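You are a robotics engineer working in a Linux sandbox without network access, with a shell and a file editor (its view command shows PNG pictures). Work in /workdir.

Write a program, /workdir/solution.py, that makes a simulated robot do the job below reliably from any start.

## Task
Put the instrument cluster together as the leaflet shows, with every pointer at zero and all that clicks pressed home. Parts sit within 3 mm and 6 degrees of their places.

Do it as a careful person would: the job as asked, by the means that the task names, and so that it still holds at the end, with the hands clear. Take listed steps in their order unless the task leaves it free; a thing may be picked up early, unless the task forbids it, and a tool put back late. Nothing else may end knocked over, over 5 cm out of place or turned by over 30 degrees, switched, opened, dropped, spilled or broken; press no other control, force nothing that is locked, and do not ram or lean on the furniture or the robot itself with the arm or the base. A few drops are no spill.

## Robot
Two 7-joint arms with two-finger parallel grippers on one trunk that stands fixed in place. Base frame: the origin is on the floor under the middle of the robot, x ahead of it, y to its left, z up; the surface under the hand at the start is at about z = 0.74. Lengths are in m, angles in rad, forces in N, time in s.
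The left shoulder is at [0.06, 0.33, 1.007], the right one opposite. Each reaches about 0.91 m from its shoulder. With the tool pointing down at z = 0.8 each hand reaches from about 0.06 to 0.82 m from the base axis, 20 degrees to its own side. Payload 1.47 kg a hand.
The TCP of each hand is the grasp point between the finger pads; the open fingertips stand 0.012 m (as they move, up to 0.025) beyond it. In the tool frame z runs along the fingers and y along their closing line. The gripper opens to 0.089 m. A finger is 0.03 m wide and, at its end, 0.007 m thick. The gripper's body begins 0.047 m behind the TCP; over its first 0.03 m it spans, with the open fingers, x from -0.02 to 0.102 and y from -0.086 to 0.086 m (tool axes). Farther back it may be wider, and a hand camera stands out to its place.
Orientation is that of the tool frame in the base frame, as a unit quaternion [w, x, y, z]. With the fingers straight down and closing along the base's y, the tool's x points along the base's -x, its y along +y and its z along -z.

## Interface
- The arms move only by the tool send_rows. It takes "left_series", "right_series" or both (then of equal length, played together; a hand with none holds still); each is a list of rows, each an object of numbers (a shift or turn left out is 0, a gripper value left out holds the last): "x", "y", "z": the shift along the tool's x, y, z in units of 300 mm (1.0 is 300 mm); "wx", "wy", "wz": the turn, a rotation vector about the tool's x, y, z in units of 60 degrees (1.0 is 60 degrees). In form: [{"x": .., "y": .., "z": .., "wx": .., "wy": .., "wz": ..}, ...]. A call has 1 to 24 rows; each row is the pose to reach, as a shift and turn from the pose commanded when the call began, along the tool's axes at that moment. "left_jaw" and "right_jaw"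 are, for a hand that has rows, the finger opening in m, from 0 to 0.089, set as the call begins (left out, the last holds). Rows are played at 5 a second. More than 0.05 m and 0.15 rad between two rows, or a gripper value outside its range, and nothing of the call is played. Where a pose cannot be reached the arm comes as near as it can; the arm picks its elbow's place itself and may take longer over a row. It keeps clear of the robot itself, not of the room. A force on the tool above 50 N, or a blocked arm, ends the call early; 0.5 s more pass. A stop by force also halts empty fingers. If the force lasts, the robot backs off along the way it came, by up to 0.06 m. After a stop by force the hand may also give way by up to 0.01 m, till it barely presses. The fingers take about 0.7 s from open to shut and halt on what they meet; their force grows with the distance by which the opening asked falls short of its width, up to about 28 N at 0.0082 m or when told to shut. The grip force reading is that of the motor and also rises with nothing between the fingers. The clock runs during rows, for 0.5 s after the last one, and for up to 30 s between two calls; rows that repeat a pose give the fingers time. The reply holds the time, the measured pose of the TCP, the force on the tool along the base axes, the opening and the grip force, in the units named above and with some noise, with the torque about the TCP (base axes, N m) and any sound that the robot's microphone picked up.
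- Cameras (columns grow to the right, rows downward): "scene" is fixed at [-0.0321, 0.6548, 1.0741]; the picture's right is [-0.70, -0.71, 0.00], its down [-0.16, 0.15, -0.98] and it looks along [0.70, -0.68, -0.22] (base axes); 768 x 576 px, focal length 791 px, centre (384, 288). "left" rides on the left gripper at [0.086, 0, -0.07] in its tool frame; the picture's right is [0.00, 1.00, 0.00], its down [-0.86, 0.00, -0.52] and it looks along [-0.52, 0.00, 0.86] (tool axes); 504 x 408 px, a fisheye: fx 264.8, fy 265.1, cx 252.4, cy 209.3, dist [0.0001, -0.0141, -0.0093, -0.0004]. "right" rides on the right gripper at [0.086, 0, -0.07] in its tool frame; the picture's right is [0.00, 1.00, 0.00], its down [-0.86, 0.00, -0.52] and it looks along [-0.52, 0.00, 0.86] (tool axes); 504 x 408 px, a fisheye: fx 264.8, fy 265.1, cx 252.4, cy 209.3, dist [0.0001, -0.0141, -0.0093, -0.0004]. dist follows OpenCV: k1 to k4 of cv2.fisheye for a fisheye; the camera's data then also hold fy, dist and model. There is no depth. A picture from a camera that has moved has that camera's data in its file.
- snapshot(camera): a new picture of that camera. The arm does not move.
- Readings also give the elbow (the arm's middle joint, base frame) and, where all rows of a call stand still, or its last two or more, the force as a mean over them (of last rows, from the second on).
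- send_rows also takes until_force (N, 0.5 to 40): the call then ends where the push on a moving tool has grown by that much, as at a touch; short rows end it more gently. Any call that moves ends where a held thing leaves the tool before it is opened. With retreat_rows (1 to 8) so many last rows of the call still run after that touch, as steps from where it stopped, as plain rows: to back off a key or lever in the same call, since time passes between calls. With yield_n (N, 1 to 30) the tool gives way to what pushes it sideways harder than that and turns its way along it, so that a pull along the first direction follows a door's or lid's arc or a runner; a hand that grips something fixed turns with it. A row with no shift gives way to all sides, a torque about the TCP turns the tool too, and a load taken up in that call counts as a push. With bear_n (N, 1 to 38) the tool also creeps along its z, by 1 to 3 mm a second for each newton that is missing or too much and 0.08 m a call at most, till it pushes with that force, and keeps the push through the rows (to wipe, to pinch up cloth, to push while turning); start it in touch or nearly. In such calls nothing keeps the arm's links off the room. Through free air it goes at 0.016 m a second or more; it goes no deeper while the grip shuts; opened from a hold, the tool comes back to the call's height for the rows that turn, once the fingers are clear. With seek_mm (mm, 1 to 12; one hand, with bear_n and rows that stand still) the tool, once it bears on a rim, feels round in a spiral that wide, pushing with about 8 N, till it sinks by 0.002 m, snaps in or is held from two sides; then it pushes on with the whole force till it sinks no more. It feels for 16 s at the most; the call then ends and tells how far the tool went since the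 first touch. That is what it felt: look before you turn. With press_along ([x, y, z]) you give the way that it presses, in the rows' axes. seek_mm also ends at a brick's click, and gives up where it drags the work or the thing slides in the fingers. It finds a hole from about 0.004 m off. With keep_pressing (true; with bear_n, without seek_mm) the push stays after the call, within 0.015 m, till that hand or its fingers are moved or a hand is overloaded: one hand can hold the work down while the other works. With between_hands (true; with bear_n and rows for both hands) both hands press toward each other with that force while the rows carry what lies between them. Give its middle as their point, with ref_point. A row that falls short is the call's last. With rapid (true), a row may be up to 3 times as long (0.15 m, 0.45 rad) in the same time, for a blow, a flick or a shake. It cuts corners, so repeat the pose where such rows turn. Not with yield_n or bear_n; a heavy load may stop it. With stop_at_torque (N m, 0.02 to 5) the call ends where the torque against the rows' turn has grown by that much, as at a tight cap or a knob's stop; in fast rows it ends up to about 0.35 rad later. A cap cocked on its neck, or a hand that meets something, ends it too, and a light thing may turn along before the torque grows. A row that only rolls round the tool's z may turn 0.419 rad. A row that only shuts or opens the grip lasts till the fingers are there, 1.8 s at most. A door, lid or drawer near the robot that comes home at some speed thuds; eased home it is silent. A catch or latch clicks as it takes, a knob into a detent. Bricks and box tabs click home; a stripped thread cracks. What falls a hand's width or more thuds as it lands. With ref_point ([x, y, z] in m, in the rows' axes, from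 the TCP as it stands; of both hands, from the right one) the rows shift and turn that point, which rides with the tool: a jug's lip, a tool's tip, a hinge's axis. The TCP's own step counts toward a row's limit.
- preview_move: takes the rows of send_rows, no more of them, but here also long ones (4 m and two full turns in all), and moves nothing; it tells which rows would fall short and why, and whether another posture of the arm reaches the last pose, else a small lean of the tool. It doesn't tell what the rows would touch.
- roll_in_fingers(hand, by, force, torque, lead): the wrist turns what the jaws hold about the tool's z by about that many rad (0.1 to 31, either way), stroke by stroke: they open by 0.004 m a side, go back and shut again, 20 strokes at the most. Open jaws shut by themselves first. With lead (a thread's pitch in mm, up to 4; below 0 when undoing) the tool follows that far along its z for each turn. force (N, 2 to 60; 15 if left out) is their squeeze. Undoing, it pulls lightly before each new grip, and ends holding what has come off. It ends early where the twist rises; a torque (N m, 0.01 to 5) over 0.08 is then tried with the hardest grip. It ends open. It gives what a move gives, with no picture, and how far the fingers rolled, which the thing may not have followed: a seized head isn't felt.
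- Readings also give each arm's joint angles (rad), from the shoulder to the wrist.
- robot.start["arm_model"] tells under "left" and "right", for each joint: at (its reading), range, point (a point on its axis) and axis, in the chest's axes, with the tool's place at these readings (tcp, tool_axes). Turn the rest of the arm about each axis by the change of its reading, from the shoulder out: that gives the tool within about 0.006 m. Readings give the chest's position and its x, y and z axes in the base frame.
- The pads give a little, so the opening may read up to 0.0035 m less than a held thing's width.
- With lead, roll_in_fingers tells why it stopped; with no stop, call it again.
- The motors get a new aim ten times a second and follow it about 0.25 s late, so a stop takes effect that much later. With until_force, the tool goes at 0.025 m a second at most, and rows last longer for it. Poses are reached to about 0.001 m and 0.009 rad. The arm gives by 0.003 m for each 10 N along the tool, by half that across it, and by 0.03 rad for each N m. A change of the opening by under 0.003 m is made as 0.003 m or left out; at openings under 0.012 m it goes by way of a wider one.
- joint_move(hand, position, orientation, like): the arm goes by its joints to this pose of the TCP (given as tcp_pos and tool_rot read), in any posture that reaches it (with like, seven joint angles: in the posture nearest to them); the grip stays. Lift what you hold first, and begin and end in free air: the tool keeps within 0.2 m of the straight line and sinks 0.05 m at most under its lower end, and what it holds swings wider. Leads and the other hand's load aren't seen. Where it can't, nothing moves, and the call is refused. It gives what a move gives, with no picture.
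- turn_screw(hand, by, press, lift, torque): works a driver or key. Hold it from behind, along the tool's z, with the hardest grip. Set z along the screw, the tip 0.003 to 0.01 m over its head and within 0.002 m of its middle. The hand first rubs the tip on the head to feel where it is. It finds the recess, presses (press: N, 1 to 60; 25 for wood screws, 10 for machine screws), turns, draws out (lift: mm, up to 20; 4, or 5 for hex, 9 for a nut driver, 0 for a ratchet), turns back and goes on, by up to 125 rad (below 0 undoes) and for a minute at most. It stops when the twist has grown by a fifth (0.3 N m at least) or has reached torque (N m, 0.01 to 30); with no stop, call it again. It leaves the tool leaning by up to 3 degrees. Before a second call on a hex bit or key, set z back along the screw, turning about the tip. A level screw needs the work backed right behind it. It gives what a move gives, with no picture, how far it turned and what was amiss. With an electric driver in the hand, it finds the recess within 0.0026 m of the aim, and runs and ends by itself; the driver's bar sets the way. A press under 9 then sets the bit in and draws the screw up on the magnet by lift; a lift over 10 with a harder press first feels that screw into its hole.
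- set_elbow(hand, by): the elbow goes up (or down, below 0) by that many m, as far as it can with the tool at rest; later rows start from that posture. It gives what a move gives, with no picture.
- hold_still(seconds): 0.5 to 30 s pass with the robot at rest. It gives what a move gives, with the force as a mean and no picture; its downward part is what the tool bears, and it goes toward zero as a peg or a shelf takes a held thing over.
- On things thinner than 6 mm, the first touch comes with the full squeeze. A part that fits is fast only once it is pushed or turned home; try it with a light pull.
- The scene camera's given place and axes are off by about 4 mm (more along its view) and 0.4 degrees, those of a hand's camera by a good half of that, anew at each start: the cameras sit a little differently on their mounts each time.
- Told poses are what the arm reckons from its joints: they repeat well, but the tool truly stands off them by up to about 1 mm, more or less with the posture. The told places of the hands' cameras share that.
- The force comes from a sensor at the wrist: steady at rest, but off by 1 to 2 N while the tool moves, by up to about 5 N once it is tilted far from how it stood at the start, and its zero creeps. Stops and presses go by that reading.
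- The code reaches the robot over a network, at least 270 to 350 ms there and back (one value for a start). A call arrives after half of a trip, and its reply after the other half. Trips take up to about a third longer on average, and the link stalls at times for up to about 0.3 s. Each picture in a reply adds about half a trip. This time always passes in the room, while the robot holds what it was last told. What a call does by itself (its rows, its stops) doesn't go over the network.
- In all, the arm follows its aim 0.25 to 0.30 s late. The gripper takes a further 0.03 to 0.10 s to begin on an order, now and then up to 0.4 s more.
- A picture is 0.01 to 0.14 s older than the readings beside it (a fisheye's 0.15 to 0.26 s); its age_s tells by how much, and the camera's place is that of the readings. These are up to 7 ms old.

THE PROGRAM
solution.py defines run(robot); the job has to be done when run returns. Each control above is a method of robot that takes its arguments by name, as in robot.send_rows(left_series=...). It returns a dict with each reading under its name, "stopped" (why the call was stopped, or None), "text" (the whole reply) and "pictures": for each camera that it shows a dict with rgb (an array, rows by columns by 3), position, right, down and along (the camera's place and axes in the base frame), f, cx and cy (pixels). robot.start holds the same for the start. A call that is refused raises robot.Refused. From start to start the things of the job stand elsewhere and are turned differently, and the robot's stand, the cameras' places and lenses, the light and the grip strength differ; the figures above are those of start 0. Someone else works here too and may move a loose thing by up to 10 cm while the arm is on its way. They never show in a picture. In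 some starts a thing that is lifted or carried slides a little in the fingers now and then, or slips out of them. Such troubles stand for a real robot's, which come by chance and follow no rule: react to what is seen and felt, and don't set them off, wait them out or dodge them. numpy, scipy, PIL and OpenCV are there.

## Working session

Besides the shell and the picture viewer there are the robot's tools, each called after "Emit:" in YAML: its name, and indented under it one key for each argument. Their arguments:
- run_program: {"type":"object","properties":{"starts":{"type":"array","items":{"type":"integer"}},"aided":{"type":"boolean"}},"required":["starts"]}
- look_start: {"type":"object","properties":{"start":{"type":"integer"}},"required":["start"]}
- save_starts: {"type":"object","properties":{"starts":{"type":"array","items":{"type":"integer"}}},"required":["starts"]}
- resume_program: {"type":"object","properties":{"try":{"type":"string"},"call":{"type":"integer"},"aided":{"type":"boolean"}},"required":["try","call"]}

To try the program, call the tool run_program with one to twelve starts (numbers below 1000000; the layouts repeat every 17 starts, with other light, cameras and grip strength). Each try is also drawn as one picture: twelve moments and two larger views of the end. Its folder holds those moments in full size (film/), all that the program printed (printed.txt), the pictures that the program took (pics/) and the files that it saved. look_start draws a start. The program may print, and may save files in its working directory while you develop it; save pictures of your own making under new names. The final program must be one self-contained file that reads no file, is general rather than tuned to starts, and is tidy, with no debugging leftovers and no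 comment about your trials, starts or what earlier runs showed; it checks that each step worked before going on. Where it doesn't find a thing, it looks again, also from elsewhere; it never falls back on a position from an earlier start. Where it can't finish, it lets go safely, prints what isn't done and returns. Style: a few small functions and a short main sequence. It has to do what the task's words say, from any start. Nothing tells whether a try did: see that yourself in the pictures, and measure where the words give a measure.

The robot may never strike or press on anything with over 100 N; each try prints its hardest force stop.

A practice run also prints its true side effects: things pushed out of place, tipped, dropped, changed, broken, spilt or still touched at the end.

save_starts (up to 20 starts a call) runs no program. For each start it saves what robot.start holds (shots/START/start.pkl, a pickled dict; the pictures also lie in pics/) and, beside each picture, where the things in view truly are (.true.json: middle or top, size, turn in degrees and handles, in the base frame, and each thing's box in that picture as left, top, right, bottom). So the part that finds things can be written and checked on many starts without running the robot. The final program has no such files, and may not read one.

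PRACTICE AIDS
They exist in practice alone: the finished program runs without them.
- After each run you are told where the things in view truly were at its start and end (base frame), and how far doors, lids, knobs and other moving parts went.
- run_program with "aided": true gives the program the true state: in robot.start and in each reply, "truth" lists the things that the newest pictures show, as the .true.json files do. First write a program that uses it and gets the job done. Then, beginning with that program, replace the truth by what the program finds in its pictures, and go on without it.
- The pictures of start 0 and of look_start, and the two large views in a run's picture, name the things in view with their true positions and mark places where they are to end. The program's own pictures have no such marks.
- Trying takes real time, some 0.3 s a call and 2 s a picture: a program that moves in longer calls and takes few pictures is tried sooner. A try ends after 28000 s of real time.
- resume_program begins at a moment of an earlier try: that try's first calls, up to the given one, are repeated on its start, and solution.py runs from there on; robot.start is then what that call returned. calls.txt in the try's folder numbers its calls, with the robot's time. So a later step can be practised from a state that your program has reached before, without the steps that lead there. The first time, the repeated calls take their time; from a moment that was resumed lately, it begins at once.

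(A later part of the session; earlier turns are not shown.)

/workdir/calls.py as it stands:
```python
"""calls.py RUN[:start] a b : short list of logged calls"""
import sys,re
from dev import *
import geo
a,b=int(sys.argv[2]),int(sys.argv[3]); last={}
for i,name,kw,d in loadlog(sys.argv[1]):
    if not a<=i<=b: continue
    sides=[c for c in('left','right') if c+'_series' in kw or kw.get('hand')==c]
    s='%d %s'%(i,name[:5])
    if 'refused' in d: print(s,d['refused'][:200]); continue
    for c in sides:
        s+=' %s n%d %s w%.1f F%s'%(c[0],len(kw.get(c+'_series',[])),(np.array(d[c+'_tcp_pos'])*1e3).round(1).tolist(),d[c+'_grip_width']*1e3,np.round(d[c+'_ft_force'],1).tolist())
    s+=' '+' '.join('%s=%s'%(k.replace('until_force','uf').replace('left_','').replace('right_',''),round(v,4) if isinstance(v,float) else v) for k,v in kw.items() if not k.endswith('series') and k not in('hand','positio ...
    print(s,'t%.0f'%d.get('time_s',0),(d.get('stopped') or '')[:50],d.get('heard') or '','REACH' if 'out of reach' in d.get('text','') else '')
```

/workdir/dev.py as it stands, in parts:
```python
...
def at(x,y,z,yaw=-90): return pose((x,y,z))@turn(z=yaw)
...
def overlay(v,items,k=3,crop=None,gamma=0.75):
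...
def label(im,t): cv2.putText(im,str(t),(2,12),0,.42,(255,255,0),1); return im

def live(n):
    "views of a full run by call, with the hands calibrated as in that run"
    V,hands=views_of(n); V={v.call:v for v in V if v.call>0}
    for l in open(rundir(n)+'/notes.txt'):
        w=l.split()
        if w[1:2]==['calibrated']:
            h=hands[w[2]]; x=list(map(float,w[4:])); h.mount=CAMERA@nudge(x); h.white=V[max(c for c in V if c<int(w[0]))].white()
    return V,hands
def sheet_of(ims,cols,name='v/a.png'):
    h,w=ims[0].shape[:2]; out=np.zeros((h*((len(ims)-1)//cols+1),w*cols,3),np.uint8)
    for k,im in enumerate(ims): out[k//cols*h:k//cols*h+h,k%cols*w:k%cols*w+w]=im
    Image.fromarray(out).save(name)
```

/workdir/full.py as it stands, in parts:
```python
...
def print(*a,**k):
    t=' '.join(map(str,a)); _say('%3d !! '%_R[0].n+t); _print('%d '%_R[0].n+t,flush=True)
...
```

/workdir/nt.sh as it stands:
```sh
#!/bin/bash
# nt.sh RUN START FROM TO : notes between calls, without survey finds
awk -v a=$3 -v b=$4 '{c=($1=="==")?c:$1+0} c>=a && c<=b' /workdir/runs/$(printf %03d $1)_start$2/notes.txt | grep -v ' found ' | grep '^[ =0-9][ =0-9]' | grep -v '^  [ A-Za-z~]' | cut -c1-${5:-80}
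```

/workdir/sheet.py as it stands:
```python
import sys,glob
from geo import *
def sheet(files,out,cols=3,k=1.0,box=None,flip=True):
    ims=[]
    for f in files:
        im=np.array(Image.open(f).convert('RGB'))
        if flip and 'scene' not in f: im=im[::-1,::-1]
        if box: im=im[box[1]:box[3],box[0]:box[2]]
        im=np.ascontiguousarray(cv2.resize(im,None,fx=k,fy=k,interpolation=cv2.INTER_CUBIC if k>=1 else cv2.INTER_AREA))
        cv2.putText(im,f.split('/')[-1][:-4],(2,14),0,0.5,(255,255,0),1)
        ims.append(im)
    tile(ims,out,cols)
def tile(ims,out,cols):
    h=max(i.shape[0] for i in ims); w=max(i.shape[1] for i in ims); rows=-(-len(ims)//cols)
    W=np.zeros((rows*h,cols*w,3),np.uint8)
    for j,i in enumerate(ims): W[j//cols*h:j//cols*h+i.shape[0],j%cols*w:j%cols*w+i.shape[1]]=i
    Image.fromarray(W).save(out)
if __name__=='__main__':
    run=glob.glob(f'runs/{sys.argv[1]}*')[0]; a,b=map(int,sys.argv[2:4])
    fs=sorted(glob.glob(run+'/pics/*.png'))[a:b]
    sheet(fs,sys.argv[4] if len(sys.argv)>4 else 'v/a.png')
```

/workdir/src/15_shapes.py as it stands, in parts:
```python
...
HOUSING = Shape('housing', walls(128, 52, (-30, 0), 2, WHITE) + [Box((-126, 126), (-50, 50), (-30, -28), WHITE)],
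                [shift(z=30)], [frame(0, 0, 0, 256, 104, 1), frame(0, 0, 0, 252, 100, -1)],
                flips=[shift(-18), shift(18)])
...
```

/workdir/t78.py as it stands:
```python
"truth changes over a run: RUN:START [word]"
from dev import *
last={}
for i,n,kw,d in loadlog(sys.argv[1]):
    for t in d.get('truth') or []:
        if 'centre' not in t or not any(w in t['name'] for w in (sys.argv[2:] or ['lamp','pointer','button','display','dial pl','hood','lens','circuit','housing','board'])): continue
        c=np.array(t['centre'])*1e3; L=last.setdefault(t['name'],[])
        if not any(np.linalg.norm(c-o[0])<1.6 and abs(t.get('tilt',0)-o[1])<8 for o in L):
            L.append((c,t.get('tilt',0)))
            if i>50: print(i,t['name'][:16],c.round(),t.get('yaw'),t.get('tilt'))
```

Emit:
run_program:
  starts: [56,74,63,64,66,82,85,93,77,67,38,103]
  aided: true

```text
start 56: the program ran to its end; ended at 1269 s after 801 calls; force stops 0; side effects: none; picture: runs/034_start56/film.png
truly, at the start (base frame, m): cluster circuit board middle [0.603, 0.02, 0.786], turned -90.0 degrees; dial plate middle [0.603, 0.305, 0.763], turned -90.0 degrees; blue dial lamp middle [0.73, 0.283, 0.746], turned 31.0 degrees; blue dial lamp middle [0.474, 0.171, 0.754], turned -160.0 degrees; blue dial lamp middle [0.698, 0.108, 0.746], turned -13.0 degrees; blue dial lamp middle [0.681, 0.237, 0.746], turned 9.0 degrees; mileage display middle [0.424, 0.42, 0.756], turned -160.0 degrees; long orange pointer middle [0.444, 0.229, 0.759], turned -90.0 degrees; long orange pointer middle [0.444, 0.337, 0.759], turned -90.0 degrees; short orange pointer middle [0.45, 0.277, 0.759], turned -90.0 degrees; short orange pointer middle [0.45, 0.385, 0.759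], turned -90.0 degrees; black cluster hood middle [0.416, -0.316, 0.759], turned -87.0 degrees; clear cluster lens middle [0.618, -0.308, 0.763], turned -89.0 degrees; red trip button middle [0.385, 0.286, 0.754], turned 159.0 degrees; cluster housing middle [0.453, 0.02, 0.763], turned -90.0 degrees; wide blue kit board middle [0.515, 0.158, 0.75], turned -90.0 degrees
truly, at the end (base frame, m): cluster circuit board middle [0.604, 0.021, 0.786], turned -90.0 degrees; dial plate middle [0.603, 0.305, 0.763], turned -90.0 degrees; blue dial lamp middle [0.73, 0.283, 0.746], turned 31.0 degrees; blue dial lamp middle [0.474, 0.17, 0.754], turned -88.0 degrees; blue dial lamp middle [0.698, 0.108, 0.746], turned -13.0 degrees; blue dial lamp middle [0.681, 0.237, 0.746], turned 9.0 degrees; mileage display middle [0.424, 0.42, 0.756], turned -160.0 degrees; long orange pointer middle [0.444, 0.229, 0.759], turned -90.0 degrees; long orange pointer middle [0.444, 0.337, 0.759], turned -90.0 degrees; short orange pointer middle [0.45, 0.277, 0.759], turned -90.0 degrees; short orange pointer middle [0.45, 0.385, 0.759], turned -90.0 degrees; black cluster hood middle [0.416, -0.316, 0.759], turned -87.0 degrees; clear cluster lens middle [0.618, -0.308, 0.763], turned -89.0 degrees; red trip button middle [0.385, 0.286, 0.754], turned 159.0 degrees; small blue kit board middle [0.538, -0.309, 0.753], turned -89.0 degrees; wide blue kit board middle [0.515, 0.158, 0.75], turned -90.0 degrees
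206 circuit board: the circuit board did not go in
398 circuit board: the circuit board did not go in
598 circuit board: the circuit board did not go in
791 circuit board: the circuit board did not go in
801 Not done: circuit board, display, lamp, lamp, lamp, lamp, dial plate, pointer, pointer, pointer, pointer, hood, lens, catches of the lens, button
801 cpu 329

start 74: the program ran to its end; ended at 1291 s after 727 calls; force stops 0; side effects: none; picture: runs/034_start74/film.png
truly, at the start (base frame, m): cluster circuit board middle [0.553, -0.08, 0.786], turned -90.0 degrees; dial plate middle [0.606, 0.266, 0.759], turned 42.0 degrees; blue dial lamp middle [0.648, -0.036, 0.746], turned 150.0 degrees; blue dial lamp middle [0.351, 0.262, 0.754], turned 19.0 degrees; blue dial lamp middle [0.315, 0.168, 0.754], turned -71.0 degrees; blue dial lamp middle [0.633, 0.082, 0.746], turned 62.0 degrees; mileage display middle [0.398, 0.317, 0.756], turned -164.0 degrees; long orange pointer middle [0.394, 0.129, 0.759], turned -90.0 degrees; long orange pointer middle [0.394, 0.237, 0.759], turned -90.0 degrees; short orange pointer middle [0.4, 0.177, 0.759], turned -90.0 degrees; short orange pointer middle [0.4, 0.285, 0.759], turned -90.0 degrees; black cluster hood middle [0.333, -0.46, 0.758], turned 87.0 degrees; clear cluster lens middle [0.545, -0.385, 0.763], turned -90.0 degrees; red trip button middle [0.34, 0.083, 0.754], turned 104.0 degrees; cluster housing middle [0.403, -0.08, 0.763], turned -90.0 degrees; wide blue kit board middle [0.465, 0.058, 0.75], turned -90.0 degrees
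truly, at the end (base frame, m): cluster circuit board middle [0.404, -0.08, 0.782], turned -90.0 degrees; dial plate middle [0.404, -0.08, 0.773], turned -90.0 degrees; mileage display middle [0.371, -0.08, 0.763], turned -91.0 degrees; long orange pointer middle [0.401, -0.119, 0.783], turned -90.0 degrees; long orange pointer middle [0.401, -0.023, 0.783], turned -90.0 degrees; short orange pointer middle [0.399, -0.182, 0.783], turned -90.0 degrees; short orange pointer middle [0.399, 0.028, 0.783], turned -89.0 degrees; black cluster hood middle [0.403, -0.08, 0.784], turned 90.0 degrees; clear cluster lens middle [0.403, -0.08, 0.792], turned -90.0 degrees; red trip button middle [0.368, -0.188, 0.807], turned 14.0 degrees; small blue kit board middle [0.465, -0.385, 0.753], turned -90.0 degrees; return label middle [0.65, 0.66, 0.815], turned -90.0 degrees; label feeder middle [0.676, 0.66, 0.777], turned -90.0 degrees; red tape gun middle [0.589, 0.81, 0.769], turned 0.0 degrees
727 All parts are fitted.
727 cpu 148

start 63: the program ran to its end; ended at 1255 s after 736 calls; force stops 0; side effects: none; picture: runs/034_start63/film.png
truly, at the start (base frame, m): cluster circuit board middle [0.603, 0.02, 0.786], turned -90.0 degrees; dial plate middle [0.603, 0.305, 0.763], turned -90.0 degrees; blue dial lamp middle [0.399, 0.229, 0.754], turned 170.0 degrees; blue dial lamp middle [0.493, 0.178, 0.754], turned 36.0 degrees; blue dial lamp middle [0.362, 0.182, 0.754], turned -9.0 degrees; blue dial lamp middle [0.365, 0.309, 0.754], turned -60.0 degrees; mileage display middle [0.586, 0.451, 0.749], turned 179.0 degrees; long orange pointer middle [0.444, 0.229, 0.759], turned -90.0 degrees; long orange pointer middle [0.444, 0.337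, 0.759], turned -90.0 degrees; short orange pointer middle [0.45, 0.277, 0.759], turned -90.0 degrees; short orange pointer middle [0.45, 0.385, 0.759], turned -90.0 degrees; black cluster hood middle [0.403, -0.36, 0.759], turned -80.0 degrees; clear cluster lens middle [0.597, -0.296, 0.763], turned -92.0 degrees; red trip button middle [0.683, 0.354, 0.746], turned 142.0 degrees; cluster housing middle [0.453, 0.02, 0.763], turned -90.0 degrees; wide blue kit board middle [0.515, 0.158, 0.75], turned -90.0 degrees
truly, at the end (base frame, m): cluster circuit board middle [0.453, 0.02, 0.782], turned -90.0 degrees; dial plate middle [0.453, 0.02, 0.773], turned -90.0 degrees; mileage display middle [0.42, 0.02, 0.763], turned -91.0 degrees; long orange pointer middle [0.451, -0.019, 0.783], turned -91.0 degrees; long orange pointer middle [0.451, 0.077, 0.783], turned -90.0 degrees; short orange pointer middle [0.449, -0.082, 0.783], turned -90.0 degrees; black cluster hood middle [0.453, 0.02, 0.784], turned -90.0 degrees; clear cluster lens middle [0.453, 0.02, 0.792], turned -90.0 degrees; red trip button middle [0.418, -0.088, 0.807], turned 51.0 degrees; small blue kit board middle [0.517, -0.293, 0.753], turned -92.0 degrees; wide blue kit board middle [0.515, 0.158, 0.75], turned -90.0 degrees
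736 All parts are fitted.
736 cpu 148

start 64: the program ran to its end; ended at 1375 s after 787 calls; force stops 0; side effects: none; picture: runs/034_start64/film.png
truly, at the start (base frame, m): cluster circuit board middle [0.653, -0.03, 0.786], turned -90.0 degrees; dial plate middle [0.72, 0.317, 0.759], turned 44.0 degrees; blue dial lamp middle [0.742, 0.026, 0.746], turned -3.0 degrees; blue dial lamp middle [0.432, 0.255, 0.754], turned 32.0 degrees; blue dial lamp middle [0.412, 0.134, 0.754], turned -73.0 degrees; blue dial lamp middle [0.472, 0.333, 0.754], turned 17.0 degrees; mileage display middle [0.421, 0.39, 0.756], turned -92.0 degrees; long orange pointer middle [0.494, 0.179, 0.759], turned -90.0 degrees; long orange pointer middle [0.494, 0.287, 0.759], turned -90.0 degrees; short orange pointer middle [0.5, 0.227, 0.759], turned -90.0 degrees; short orange pointer middle [0.5, 0.335, 0.759], turned -90.0 degrees; black cluster hood middle [0.489, -0.448, 0.759], turned 78.0 degrees; clear cluster lens middle [0.649, -0.358, 0.763], turned -93.0 degrees; red trip button middle [0.444, 0.124, 0.754], turned -170.0 degrees; cluster housing middle [0.503, -0.03, 0.763], turned -90.0 degrees; small blue kit board middle [0.569, -0.354, 0.753], turned -93.0 degrees
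truly, at the end (base frame, m): cluster circuit board middle [0.504, -0.03, 0.782], turned -90.0 degrees; dial plate middle [0.504, -0.03, 0.773], turned -90.0 degrees; mileage display middle [0.471, -0.031, 0.763], turned -91.0 degrees; long orange pointer middle [0.501, -0.07, 0.783], turned -89.0 degrees; long orange pointer middle [0.501, 0.026, 0.783], turned -89.0 degrees; short orange pointer middle [0.499, 0.077, 0.783], turned -90.0 degrees; short orange pointer middle [0.5, -0.133, 0.783], turned -89.0 degrees; black cluster hood middle [0.503, -0.03, 0.784], turned 90.0 degrees; clear cluster lens middle [0.503, -0.03, 0.792], turned -90.0 degrees; red trip button middle [0.468, -0.139, 0.807], turned 101.0 degrees; small blue kit board middle [0.569, -0.354, 0.753], turned -93.0 degrees; return label middle [0.75, 0.71, 0.815], turned -90.0 degrees
787 All parts are fitted.
787 cpu 149

start 66: the program ran to its end; ended at 1437 s after 766 calls; force stops 0; side effects: none; picture: runs/034_start66/film.png
truly, at the start (base frame, m): cluster circuit board middle [0.653, 0.07, 0.786], turned -90.0 degrees; dial plate middle [0.729, 0.427, 0.759], turned 176.0 degrees; blue dial lamp middle [0.401, 0.365, 0.746], turned -70.0 degrees; blue dial lamp middle [0.431, 0.353, 0.754], turned 23.0 degrees; blue dial lamp middle [0.549, 0.237, 0.754], turned -17.0 degrees; blue dial lamp middle [0.588, 0.233, 0.754], turned 39.0 degrees; mileage display middle [0.424, 0.444, 0.756], turned 145.0 degrees; long orange pointer middle [0.494, 0.279, 0.759], turned -90.0 degrees; long orange pointer middle [0.494, 0.387, 0.759], turned -90.0 degrees; short orange pointer middle [0.5, 0.327, 0.759], turned -90.0 degrees; short orange pointer middle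 [0.5, 0.435, 0.759], turned -90.0 degrees; black cluster hood middle [0.494, -0.295, 0.759], turned -93.0 degrees; clear cluster lens middle [0.671, -0.251, 0.763], turned -88.0 degrees; red trip button middle [0.456, 0.24, 0.754], turned 8.0 degrees; cluster housing middle [0.503, 0.07, 0.763], turned -90.0 degrees; wide blue kit board middle [0.565, 0.208, 0.75], turned -90.0 degrees
truly, at the end (base frame, m): cluster circuit board middle [0.504, 0.07, 0.782], turned -90.0 degrees; dial plate middle [0.504, 0.07, 0.773], turned -90.0 degrees; mileage display middle [0.471, 0.07, 0.763], turned -91.0 degrees; long orange pointer middle [0.501, 0.03, 0.783], turned -89.0 degrees; long orange pointer middle [0.501, 0.127, 0.783], turned -91.0 degrees; short orange pointer middle [0.499, 0.178, 0.783], turned -89.0 degrees; short orange pointer middle [0.499, -0.032, 0.783], turned -92.0 degrees; black cluster hood middle [0.503, 0.07, 0.784], turned -90.0 degrees; clear cluster lens middle [0.503, 0.07, 0.792], turned -90.0 degrees; red trip button middle [0.467, -0.038, 0.807], turned -82.0 degrees; small blue kit board middle [0.591, -0.253, 0.753], turned -88.0 degrees; wide blue kit board middle [0.565, 0.208, 0.75], turned -90.0 degrees
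155 lamp: the lamp slipped
766 All parts are fitted.
766 cpu 200

start 82: the program ran to its end; ended at 1662 s after 903 calls; force stops 0; side effects: none; picture: runs/034_start82/film.png
truly, at the start (base frame, m): cluster circuit board middle [0.753, -0.03, 0.786], turned -90.0 degrees; dial plate middle [0.753, 0.255, 0.763], turned -90.0 degrees; blue dial lamp middle [0.869, 0.189, 0.746], turned -82.0 degrees; blue dial lamp middle [0.513, 0.222, 0.754], turned -38.0 degrees; blue dial lamp middle [0.841, 0.054, 0.746], turned 172.0 degrees; blue dial lamp middle [0.707, 0.212, 0.754], turned -171.0 degrees; mileage display middle [0.629, 0.39, 0.756], turned 86.0 degrees; long orange pointer middle [0.594, 0.179, 0.759], turned -90.0 degrees; long orange pointer middle [0.594, 0.287, 0.759], turned -90.0 degrees; short orange pointer middle [0.6, 0.227, 0.759], turned -90.0 degrees; short orange pointer middle [0.6, 0.335, 0.759], turned -90.0 degrees; black cluster hood middle [0.614, -0.398, 0.759], turned 101.0 degrees; clear cluster lens middle [0.75, -0.373, 0.763], turned -84.0 degrees; red trip button middle [0.555, 0.329, 0.754], turned 96.0 degrees; cluster housing middle [0.603, -0.03, 0.763], turned -90.0 degrees; wide blue kit board middle [0.665, 0.108, 0.75], turned -90.0 degrees
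truly, at the end (base frame, m): cluster circuit board middle [0.603, -0.029, 0.782], turned -90.0 degrees; dial plate middle [0.603, -0.029, 0.773], turned -90.0 degrees; mileage display middle [0.57, -0.029, 0.763], turned -90.0 degrees; long orange pointer middle [0.601, -0.069, 0.783], turned -90.0 degrees; long orange pointer middle [0.601, 0.027, 0.783], turned -90.0 degrees; short orange pointer middle [0.599, -0.132, 0.783], turned -87.0 degrees; short orange pointer middle [0.599, 0.078, 0.783], turned -91.0 degrees; black cluster hood middle [0.603, -0.03, 0.784], turned 90.0 degrees; clear cluster lens middle [0.603, -0.03, 0.792], turned -90.0 degrees; red trip button middle [0.567, -0.137, 0.807], turned 5.0 degrees; small blue kit board middle [0.67, -0.381, 0.753], turned -84.0 degrees
903 All parts are fitted.
903 cpu 369

start 85: the program ran to its end; ended at 1417 s after 791 calls; force stops 0; side effects: none; picture: runs/034_start85/film.png
truly, at the start (base frame, m): cluster circuit board middle [0.653, -0.08, 0.786], turned -90.0 degrees; dial plate middle [0.653, 0.205, 0.763], turned -90.0 degrees; blue dial lamp middle [0.532, 0.091, 0.754], turned -98.0 degrees; mileage display middle [0.534, 0.339, 0.756], turned 18.0 degrees; long orange pointer middle [0.494, 0.129, 0.759], turned -90.0 degrees; long orange pointer middle [0.494, 0.237, 0.759], turned -90.0 degrees; short orange pointer middle [0.5, 0.177, 0.759], turned -90.0 degrees; short orange pointer middle [0.5, 0.285, 0.759], turned -90.0 degrees; black cluster hood middle [0.487, -0.408, 0.759], turned -96.0 degrees; clear cluster lens middle [0.634, -0.424, 0.763], turned -96.0 degrees; red trip button middle [0.42, -0.009, 0.754], turned -32.0 degrees; cluster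 housing middle [0.503, -0.08, 0.763], turned -90.0 degrees; small blue kit board middle [0.554, -0.415, 0.753], turned -96.0 degrees; wide blue kit board middle [0.565, 0.058, 0.75], turned -90.0 degrees
truly, at the end (base frame, m): cluster circuit board middle [0.503, -0.08, 0.782], turned -90.0 degrees; dial plate middle [0.503, -0.08, 0.773], turned -90.0 degrees; mileage display middle [0.47, -0.08, 0.763], turned -90.0 degrees; long orange pointer middle [0.5, -0.119, 0.783], turned -90.0 degrees; long orange pointer middle [0.5, -0.023, 0.783], turned -90.0 degrees; short orange pointer middle [0.499, -0.182, 0.783], turned -91.0 degrees; short orange pointer middle [0.498, 0.028, 0.783], turned -90.0 degrees; black cluster hood middle [0.503, -0.08, 0.784], turned -90.0 degrees; clear cluster lens middle [0.503, -0.08, 0.792], turned -90.0 degrees; red trip button middle [0.467, -0.188, 0.807], turned -142.0 degrees; small blue kit board middle [0.554, -0.415, 0.753], turned -96.0 degrees
791 All parts are fitted.
791 cpu 165

start 93: the program ran to its end; ended at 1248 s after 728 calls; force stops 0; side effects: none; picture: runs/034_start93/film.png
truly, at the start (base frame, m): cluster circuit board middle [0.603, -0.03, 0.786], turned -90.0 degrees; dial plate middle [0.626, 0.279, 0.759], turned 77.0 degrees; blue dial lamp middle [0.391, 0.218, 0.754], turned 70.0 degrees; blue dial lamp middle [0.378, 0.084, 0.754], turned 21.0 degrees; blue dial lamp middle [0.566, 0.116, 0.754], turned -78.0 degrees; blue dial lamp middle [0.481, 0.293, 0.755], turned 151.0 degrees; mileage display middle [0.37, 0.354, 0.756], turned 145.0 degrees; long orange pointer middle [0.444, 0.179, 0.759], turned -90.0 degrees; long orange pointer middle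 [0.444, 0.287, 0.759], turned -90.0 degrees; short orange pointer middle [0.45, 0.227, 0.759], turned -90.0 degrees; short orange pointer middle [0.45, 0.335, 0.759], turned -90.0 degrees; black cluster hood middle [0.385, -0.37, 0.759], turned 85.0 degrees; clear cluster lens middle [0.607, -0.379, 0.763], turned -95.0 degrees; red trip button middle [0.364, 0.265, 0.754], turned -31.0 degrees; cluster housing middle [0.453, -0.03, 0.763], turned -90.0 degrees; wide blue kit board middle [0.515, 0.108, 0.75], turned -90.0 degrees
truly, at the end (base frame, m): cluster circuit board middle [0.454, -0.031, 0.782], turned -90.0 degrees; dial plate middle [0.454, -0.031, 0.773], turned -90.0 degrees; mileage display middle [0.421, -0.031, 0.763], turned -90.0 degrees; long orange pointer middle [0.451, -0.071, 0.783], turned -89.0 degrees; long orange pointer middle [0.45, 0.025, 0.783], turned -88.0 degrees; short orange pointer middle [0.448, 0.077, 0.783], turned -89.0 degrees; short orange pointer middle [0.449, -0.133, 0.783], turned -88.0 degrees; black cluster hood middle [0.453, -0.03, 0.784], turned 90.0 degrees; clear cluster lens middle [0.453, -0.03, 0.792], turned -90.0 degrees; red trip button middle [0.418, -0.139, 0.807], turned -122.0 degrees; small blue kit board middle [0.527, -0.372, 0.753], turned -95.0 degrees
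728 All parts are fitted.
728 cpu 149

start 77: the program ran to its end; ended at 1328 s after 771 calls; force stops 0; side effects: none; picture: runs/034_start77/film.png
truly, at the start (base frame, m): cluster circuit board middle [0.653, -0.08, 0.786], turned -90.0 degrees; dial plate middle [0.653, 0.205, 0.763], turned -90.0 degrees; blue dial lamp middle [0.734, 0.101, 0.746], turned -128.0 degrees; blue dial lamp middle [0.43, 0.086, 0.754], turned -29.0 degrees; blue dial lamp middle [0.747, 0.042, 0.746], turned -18.0 degrees; blue dial lamp middle [0.734, 0.131, 0.746], turned -4.0 degrees; mileage display middle [0.448, 0.354, 0.748], turned 173.0 degrees; long orange pointer middle [0.494, 0.129, 0.759], turned -90.0 degrees; long orange pointer middle [0.494, 0.237, 0.759], turned -90.0 degrees; short orange pointer middle [0.5, 0.177, 0.759], turned -90.0 degrees; short orange pointer middle [0.5, 0.285, 0.759], turned -90.0 degrees; black cluster hood middle [0.479, -0.436, 0.759], turned 99.0 degrees; clear cluster lens middle [0.655, -0.405, 0.763], turned -94.0 degrees; red trip button middle [0.427, -0.004, 0.754], turned -1.0 degrees; cluster housing middle [0.503, -0.08, 0.763], turned -90.0 degrees; wide blue kit board middle [0.565, 0.058, 0.75], turned -90.0 degrees
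truly, at the end (base frame, m): cluster circuit board middle [0.504, -0.079, 0.782], turned -90.0 degrees; dial plate middle [0.504, -0.079, 0.773], turned -90.0 degrees; mileage display middle [0.471, -0.079, 0.763], turned -91.0 degrees; long orange pointer middle [0.501, -0.119, 0.783], turned -89.0 degrees; long orange pointer middle [0.501, -0.023, 0.783], turned -90.0 degrees; short orange pointer middle [0.5, -0.182, 0.783], turned -89.0 degrees; black cluster hood middle [0.504, -0.079, 0.784], turned 90.0 degrees; clear cluster lens middle [0.504, -0.079, 0.792], turned -90.0 degrees; red trip button middle [0.468, -0.187, 0.807], turned -91.0 degrees; small blue kit board middle [0.575, -0.4, 0.753], turned -94.0 degrees
771 All parts are fitted.
771 cpu 168

start 67: the program ran to its end; ended at 1276 s after 726 calls; force stops 0; side effects: none; picture: runs/034_start67/film.png
truly, at the start (base frame, m): cluster circuit board middle [0.603, -0.03, 0.786], turned -90.0 degrees; dial plate middle [0.64, 0.34, 0.759], turned -174.0 degrees; blue dial lamp middle [0.404, 0.333, 0.754], turned 139.0 degrees; blue dial lamp middle [0.361, 0.148, 0.754], turned 90.0 degrees; blue dial lamp middle [0.392, 0.212, 0.754], turned -167.0 degrees; blue dial lamp middle [0.688, 0.175, 0.746], turned -50.0 degrees; mileage display middle [0.484, 0.381, 0.756], turned -123.0 degrees; long orange pointer middle [0.444, 0.179, 0.759], turned -90.0 degrees; long orange pointer middle [0.444, 0.287, 0.759], turned -90.0 degrees; short orange pointer middle [0.45, 0.227, 0.759], turned -90.0 degrees; short orange pointer middle [0.45, 0.335, 0.759], turned -90.0 degrees; black cluster hood middle [0.446, -0.439, 0.759], turned 108.0 degrees; clear cluster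 lens middle [0.623, -0.366, 0.763], turned -90.0 degrees; red trip button middle [0.365, 0.26, 0.754], turned 55.0 degrees; wide blue kit board middle [0.515, 0.108, 0.75], turned -90.0 degrees; cluster housing middle [0.453, -0.03, 0.763], turned -90.0 degrees
truly, at the end (base frame, m): cluster circuit board middle [0.453, -0.031, 0.782], turned -90.0 degrees; dial plate middle [0.453, -0.031, 0.773], turned -90.0 degrees; mileage display middle [0.42, -0.031, 0.763], turned -91.0 degrees; long orange pointer middle [0.451, -0.07, 0.783], turned -90.0 degrees; long orange pointer middle [0.45, 0.026, 0.783], turned -89.0 degrees; short orange pointer middle [0.449, -0.133, 0.783], turned -90.0 degrees; short orange pointer middle [0.448, 0.077, 0.783], turned -89.0 degrees; black cluster hood middle [0.453, -0.03, 0.784], turned 90.0 degrees; clear cluster lens middle [0.453, -0.03, 0.792], turned -90.0 degrees; red trip button middle [0.418, -0.139, 0.807], turned -35.0 degrees; small blue kit board middle [0.543, -0.367, 0.753], turned -90.0 degrees
726 All parts are fitted.
726 cpu 150

start 38: the program ran to its end; ended at 1283 s after 733 calls; force stops 0; side effects: none; picture: runs/034_start38/film.png
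truly, at the start (base frame, m): cluster circuit board middle [0.703, 0.02, 0.786], turned -90.0 degrees; dial plate middle [0.703, 0.305, 0.763], turned -90.0 degrees; blue dial lamp middle [0.476, 0.053, 0.754], turned -38.0 degrees; blue dial lamp middle [0.478, 0.093, 0.754], turned -58.0 degrees; blue dial lamp middle [0.485, 0.311, 0.754], turned -98.0 degrees; blue dial lamp middle [0.798, 0.331, 0.746], turned -56.0 degrees; mileage display middle [0.474, 0.391, 0.756], turned 120.0 degrees; long orange pointer middle [0.544, 0.229, 0.759], turned -90.0 degrees; long orange pointer middle [0.544, 0.337, 0.759], turned -90.0 degrees; short orange pointer middle [0.55, 0.277, 0.759], turned -90.0 degrees; short orange pointer middle [0.55, 0.385, 0.759], turned -90.0 degrees; black cluster hood middle [0.543, -0.327, 0.759], turned -81.0 degrees; clear cluster lens middle [0.69, -0.305, 0.763], turned -81.0 degrees; red trip button middle [0.619, 0.177, 0.754], turned 83.0 degrees; cluster housing middle [0.553, 0.02, 0.763], turned -90.0 degrees; wide blue kit board middle [0.615, 0.158, 0.75], turned -90.0 degrees
truly, at the end (base frame, m): cluster circuit board middle [0.552, 0.019, 0.782], turned -90.0 degrees; dial plate middle [0.552, 0.02, 0.773], turned -90.0 degrees; mileage display middle [0.519, 0.02, 0.763], turned -91.0 degrees; long orange pointer middle [0.55, -0.02, 0.783], turned -90.0 degrees; long orange pointer middle [0.55, 0.076, 0.783], turned -90.0 degrees; short orange pointer middle [0.548, 0.127, 0.783], turned -88.0 degrees; short orange pointer middle [0.547, -0.083, 0.783], turned -89.0 degrees; black cluster hood middle [0.553, 0.02, 0.784], turned -90.0 degrees; clear cluster lens middle [0.553, 0.02, 0.792], turned -90.0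 degrees; red trip button middle [0.516, -0.088, 0.807], turned 14.0 degrees; small blue kit board middle [0.611, -0.317, 0.753], turned -81.0 degrees
733 All parts are fitted.
733 cpu 150

start 103: the program ran to its end; ended at 1426 s after 766 calls; force stops 0; side effects: none; picture: runs/034_start103/film.png
truly, at the start (base frame, m): cluster circuit board middle [0.653, 0.02, 0.786], turned -90.0 degrees; dial plate middle [0.726, 0.319, 0.759], turned 1.0 degrees; blue dial lamp middle [0.553, 0.2, 0.754], turned 11.0 degrees; blue dial lamp middle [0.528, 0.296, 0.754], turned -91.0 degrees; blue dial lamp middle [0.446, 0.245, 0.754], turned -42.0 degrees; blue dial lamp middle [0.413, 0.266, 0.754], turned -146.0 degrees; mileage display middle [0.601, 0.41, 0.756], turned -105.0 degrees; long orange pointer middle [0.494, 0.229, 0.759], turned -90.0 degrees; long orange pointer middle [0.494, 0.337, 0.759], turned -90.0 degrees; short orange pointer middle [0.5, 0.277, 0.759], turned -90.0 degrees; short orange pointer middle [0.5, 0.385, 0.759], turned -90.0 degrees; black cluster hood middle [0.504, -0.302, 0.759], turned -97.0 degrees; clear cluster lens middle [0.651, -0.32, 0.763], turned -97.0 degrees; red trip button middle [0.404, 0.079, 0.746], turned 121.0 degrees; cluster housing middle [0.503, 0.02, 0.763], turned -90.0 degrees; wide blue kit board middle [0.565, 0.158, 0.75], turned -90.0 degrees
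truly, at the end (base frame, m): cluster circuit board middle [0.503, 0.019, 0.782], turned -90.0 degrees; dial plate middle [0.503, 0.02, 0.773], turned -90.0 degrees; mileage display middle [0.47, 0.019, 0.763], turned -89.0 degrees; long orange pointer middle [0.501, -0.02, 0.783], turned -90.0 degrees; long orange pointer middle [0.5, 0.076, 0.783], turned -90.0 degrees; short orange pointer middle [0.499, -0.083, 0.783], turned -90.0 degrees; short orange pointer middle [0.498, 0.127, 0.783], turned -90.0 degrees; black cluster hood middle [0.503, 0.02, 0.784], turned -90.0 degrees; clear cluster lens middle [0.503, 0.02, 0.792], turned -90.0 degrees; red trip button middle [0.468, -0.089, 0.807], turned 51.0 degrees; small blue kit board middle [0.572, -0.31, 0.753], turned -97.0 degrees; wide blue kit board middle [0.565, 0.158, 0.75], turned -90.0 degrees
766 All parts are fitted.
766 cpu 155
```

```bash
cd /workdir; ./nt.sh 34 56 0 125 100 | head -50; python3 calls.py 34:56 70 92; python3 t78.py 34:56 circuit housing | head -12
```

```text
== camera check (call 0, cpu 1)
 11 calibrated left 0.95 1 0.6 -3.1 0 0.2 0.1
 20 calibrated right 0.78 2 -3.6 0.8 -0.2 0.2 -0.2
== circuit board (call 48, cpu 112)
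 48 plan right 1.25 608.3 68.1 787.4 -0.1 179.9
 56 remeasure housing 0.74 -3.2 -0.3 0.1 0 0 0.1
 56 plan right 1.25 608.3 68.1 787.4 -0.1 179.9
 62 inspect circuit board 0.84 603 20 760.7 -90 0.2
 62 plan right 1.25 609 68.1 787.4 0 179.8
 64 still circuit board 0.70 -0.3 0 0.1 0 0 0
 71 in hand circuit board 0.74 -0.1 0.1 0.3 0.4 -0.1 -0.1
 74 in hand circuit board 0.81 -0.1 -0.1 0.2 -0.1 -0.2 -0.1
 76 in hand circuit board 0.83 0 -0.1 0 -0.1 0.3 -0.1
 80 on  21.22 0.4 0.7 -21.6 -0.1 0 0.1
 80 over  21.62 0.7 0.3 21.7 0 -0.1 -0.1
 81 in hand circuit board 0.77 0 0 0 -0.1 0.1 0.1
 85 on  22.31 0.7 0.4 -22 0 0 -0.2
 85 over  22.01 0.2 0.8 22 0 0 0.2
 86 in hand circuit board 0.80 0 0 0 -0.1 0 0
 90 on  21.98 0.2 0.5 -21.8 0 -0.1 0.2
 90 over  21.78 0.3 -0.3 21.8 -0.1 0 -0.2
 91 in hand circuit board 0.78 0 -0.1 0 0 0.1 0
 95 on  22.52 0.3 0.2 -21.6 -0.1 0 0.2
 96 on  21.62 0.2 0.2 -21.1 -0.1 0 0.2
 96 over  21.12 -0.3 -0.1 21.2 0 -0.1 -0.2
 97 in hand circuit board 0.83 0.1 0.1 -0.1 -0.1 -0.2 0.1
101 on  21.97 0.2 -0.4 -20.9 -0.4 -0.2 -0.1
102 on  20.87 0.3 -0.3 -21.1 0.2 0.1 -0.1
102 over  21.07 -1 0.2 20.9 0.1 0.2 0.1
103 in hand circuit board 0.76 0 -0.2 0 -0.5 -0.2 0
107 on  20.34 0.1 0.1 -20.9 -0.2 0.1 -0.3
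107 over  20.94 0.3 -0.6 21.1 0.2 -0.2 0.3
108 in hand circuit board 0.73 0.1 -0.1 -0.1 -0.2 0 0
112 on  21.89 0.4 0 -21.5 -0.3 0 0.2
112 over  21.49 -0.2 -0.9 21.7 0 -0.3 -0.2
113 in hand circuit board 0.76 -0.1 -0.2 0.1 -0.1 0 -0.1
117 on  21.57 -0.1 -0.2 -21.7 -0.1 -0.2 0.1
117 over  21.67 -0.4 0.8 21.8 -0.2 -0.1 -0.1
118 in hand circuit board 0.76 -0.1 0.1 -0.1 0 0.1 0.1
122 on  22.46 0.5 -0.2 -21.6 -0.2 0 -0.2
123 on  21.56 0.3 -0.5 -20.5 -0.2 -0.2 -0.2
124 on  20.46 0.4 -0.2 -20.9 0.1 0.1 -0.1
124 over  20.86 1.6 0.2 20.7 0.1 0.1 0.1
125 in hand circuit board 0.80 0.3 -0.3 -0.3 -0.4 -0.3 0.1
70 send_ r n3 [609.5, 68.4, 874.2] w28.8 F[0.1, 0.1, -1.4]  t153   
71 snaps camera=right t0   
72 joint r n0 [459.2, 41.7, 875.7] w28.8 F[-0.3, 0.2, -0.9]  t155   
73 send_ r n3 [459.6, 40.5, 831.4] w28.8 F[-0.3, 0.1, -1.1]  t157   
74 snaps camera=right t0   
75 send_ r n4 [460.2, 41.3, 814.6] w28.8 F[-0.2, 0.0, -1.2]  t159   
76 snaps camera=right t0   
77 send_ r n3 [459.5, 41.2, 811.5] w28.8 F[-0.3, 0.4, -1.0] uf=4 t162   
78 send_ r n3 [460.1, 40.2, 807.2] w28.8 F[-0.4, 0.1, -1.3] uf=4 t163   
79 send_ r n14 [460.4, 40.1, 805.6] w28.8 F[0.0, 0.2, -0.8] uf=2.0 t165 stopped in row 3 (right hand): the force on the to  
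80 send_ r n14 [460.2, 40.3, 806.0] w28.8 F[-0.2, -0.4, -0.4] uf=2 t166 stopped in row 2 (right hand): the force on the to  
81 snaps camera=right t0   
82 send_ r n3 [459.7, 41.6, 810.4] w28.8 F[-0.1, 0.5, -1.7] uf=4 t168   
83 send_ r n2 [460.0, 41.2, 807.4] w28.8 F[-0.1, 0.1, -1.2] uf=4 t170   
84 send_ r n15 [460.2, 41.0, 806.7] w28.8 F[-0.3, 0.2, -1.2] uf=2.0 t171 stopped in row 3 (right hand): the force on the to  
85 send_ r n14 [460.5, 40.8, 806.4] w28.8 F[0.3, 0.0, -1.1] uf=2 t172 stopped in row 2 (right hand): the force on the to  
86 snaps camera=right t0   
87 send_ r n3 [458.9, 41.9, 810.6] w28.8 F[0.2, 0.4, -1.3] uf=4 t174   
88 send_ r n2 [459.2, 40.8, 807.9] w28.8 F[-0.1, 0.3, -1.0] uf=4 t176   
89 send_ r n15 [459.7, 40.7, 806.4] w28.8 F[-0.2, 0.4, -1.3] uf=2.0 t177 stopped in row 3 (right hand): the force on the to  
90 send_ r n14 [459.8, 40.6, 806.2] w28.8 F[-0.2, 0.3, -1.0] uf=2 t179 stopped in row 2 (right hand): the force on the to  
91 snaps camera=right t0   
92 send_ r n3 [459.5, 41.6, 810.7] w28.8 F[-0.3, 0.0, -1.6] uf=4 t181   
69 cluster circuit  [603.  20. 806.] -90.0 0
70 cluster circuit  [603.  20. 872.] -90.0 0
72 cluster circuit  [453.  -6. 874.] -90.0 0
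73 cluster circuit  [453.  -7. 829.] -90.0 0
75 cluster circuit  [453.  -7. 812.] -90.0 0
77 cluster circuit  [452.  -7. 809.] -90.0 0
78 cluster circuit  [453.  -8. 805.] -90.0 0
82 cluster circuit  [453.  -6. 808.] -90.0 0
85 cluster circuit  [454.  -7. 804.] -90.0 0
88 cluster circuit  [452.  -7. 806.] -90.0 0
93 cluster circuit  [453.  -6. 805.] -90.0 0
101 cluster circuit  [453.  -6. 803.] -90.0 0
```

```bash
cd /workdir && grep -E 'found (housing|circuit)|calibrated' runs/034_start56/notes.txt | head -12; grep -h calibrated runs/03[0134]_*/notes.txt | awk '{print $4}' | sort -n | head -12 | tr '\n' ' '; grep -h 'remeasure housing' runs/03[0134]_*/notes.txt | awk '{print $4}' | sort -n | head -24 | tr '\n' ' '; cat > t86.py <<'E'
from dev import *
V,hands=live('34:56'); print(sorted(V)[:8])
ims=[]
for c in sorted(V)[:6]:
    v=V[c]
    ims.append(label(cv2.resize(overlay(v,[(HOUSING,at(.453,.02,.778))],k=2),None,fx=.62,fy=.62,interpolation=cv2.INTER_AREA),c))
sheet_of(ims,3)
E
python3 t86.py
```

```text
  6 found housing 0.66 453.6 -11.2 778.4 90 0
  6 found circuit board 0.73 603 20.2 760.6 -89.9 0.3
  8 found housing 0.63 453.3 20.5 777.3 90 0
  8 found circuit board 0.71 602.5 20.5 760.2 -89.9 0.3
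 11 calibrated left 0.95 1 0.6 -3.1 0 0.2 0.1
 17 found housing 0.61 453.5 -17.5 775.8 89.8 0
 17 found circuit board 0.69 603.7 20 761.2 -90 0.2
 20 calibrated right 0.78 2 -3.6 0.8 -0.2 0.2 -0.2
 48 found circuit board 0.72 602.2 20.2 760.5 -90.1 0.1
0.77 0.77 0.78 0.78 0.78 0.79 0.79 0.80 0.80 0.82 0.82 0.83 0.61 0.63 0.63 0.67 0.69 0.69 0.70 0.71 0.71 0.72 0.72 0.73 0.74 0.74 0.74 0.74 0.75 0.75 0.75 0.76 0.76 0.76 0.77 0.78 [6, 8, 11, 17, 20, 24, 28, 34]
```

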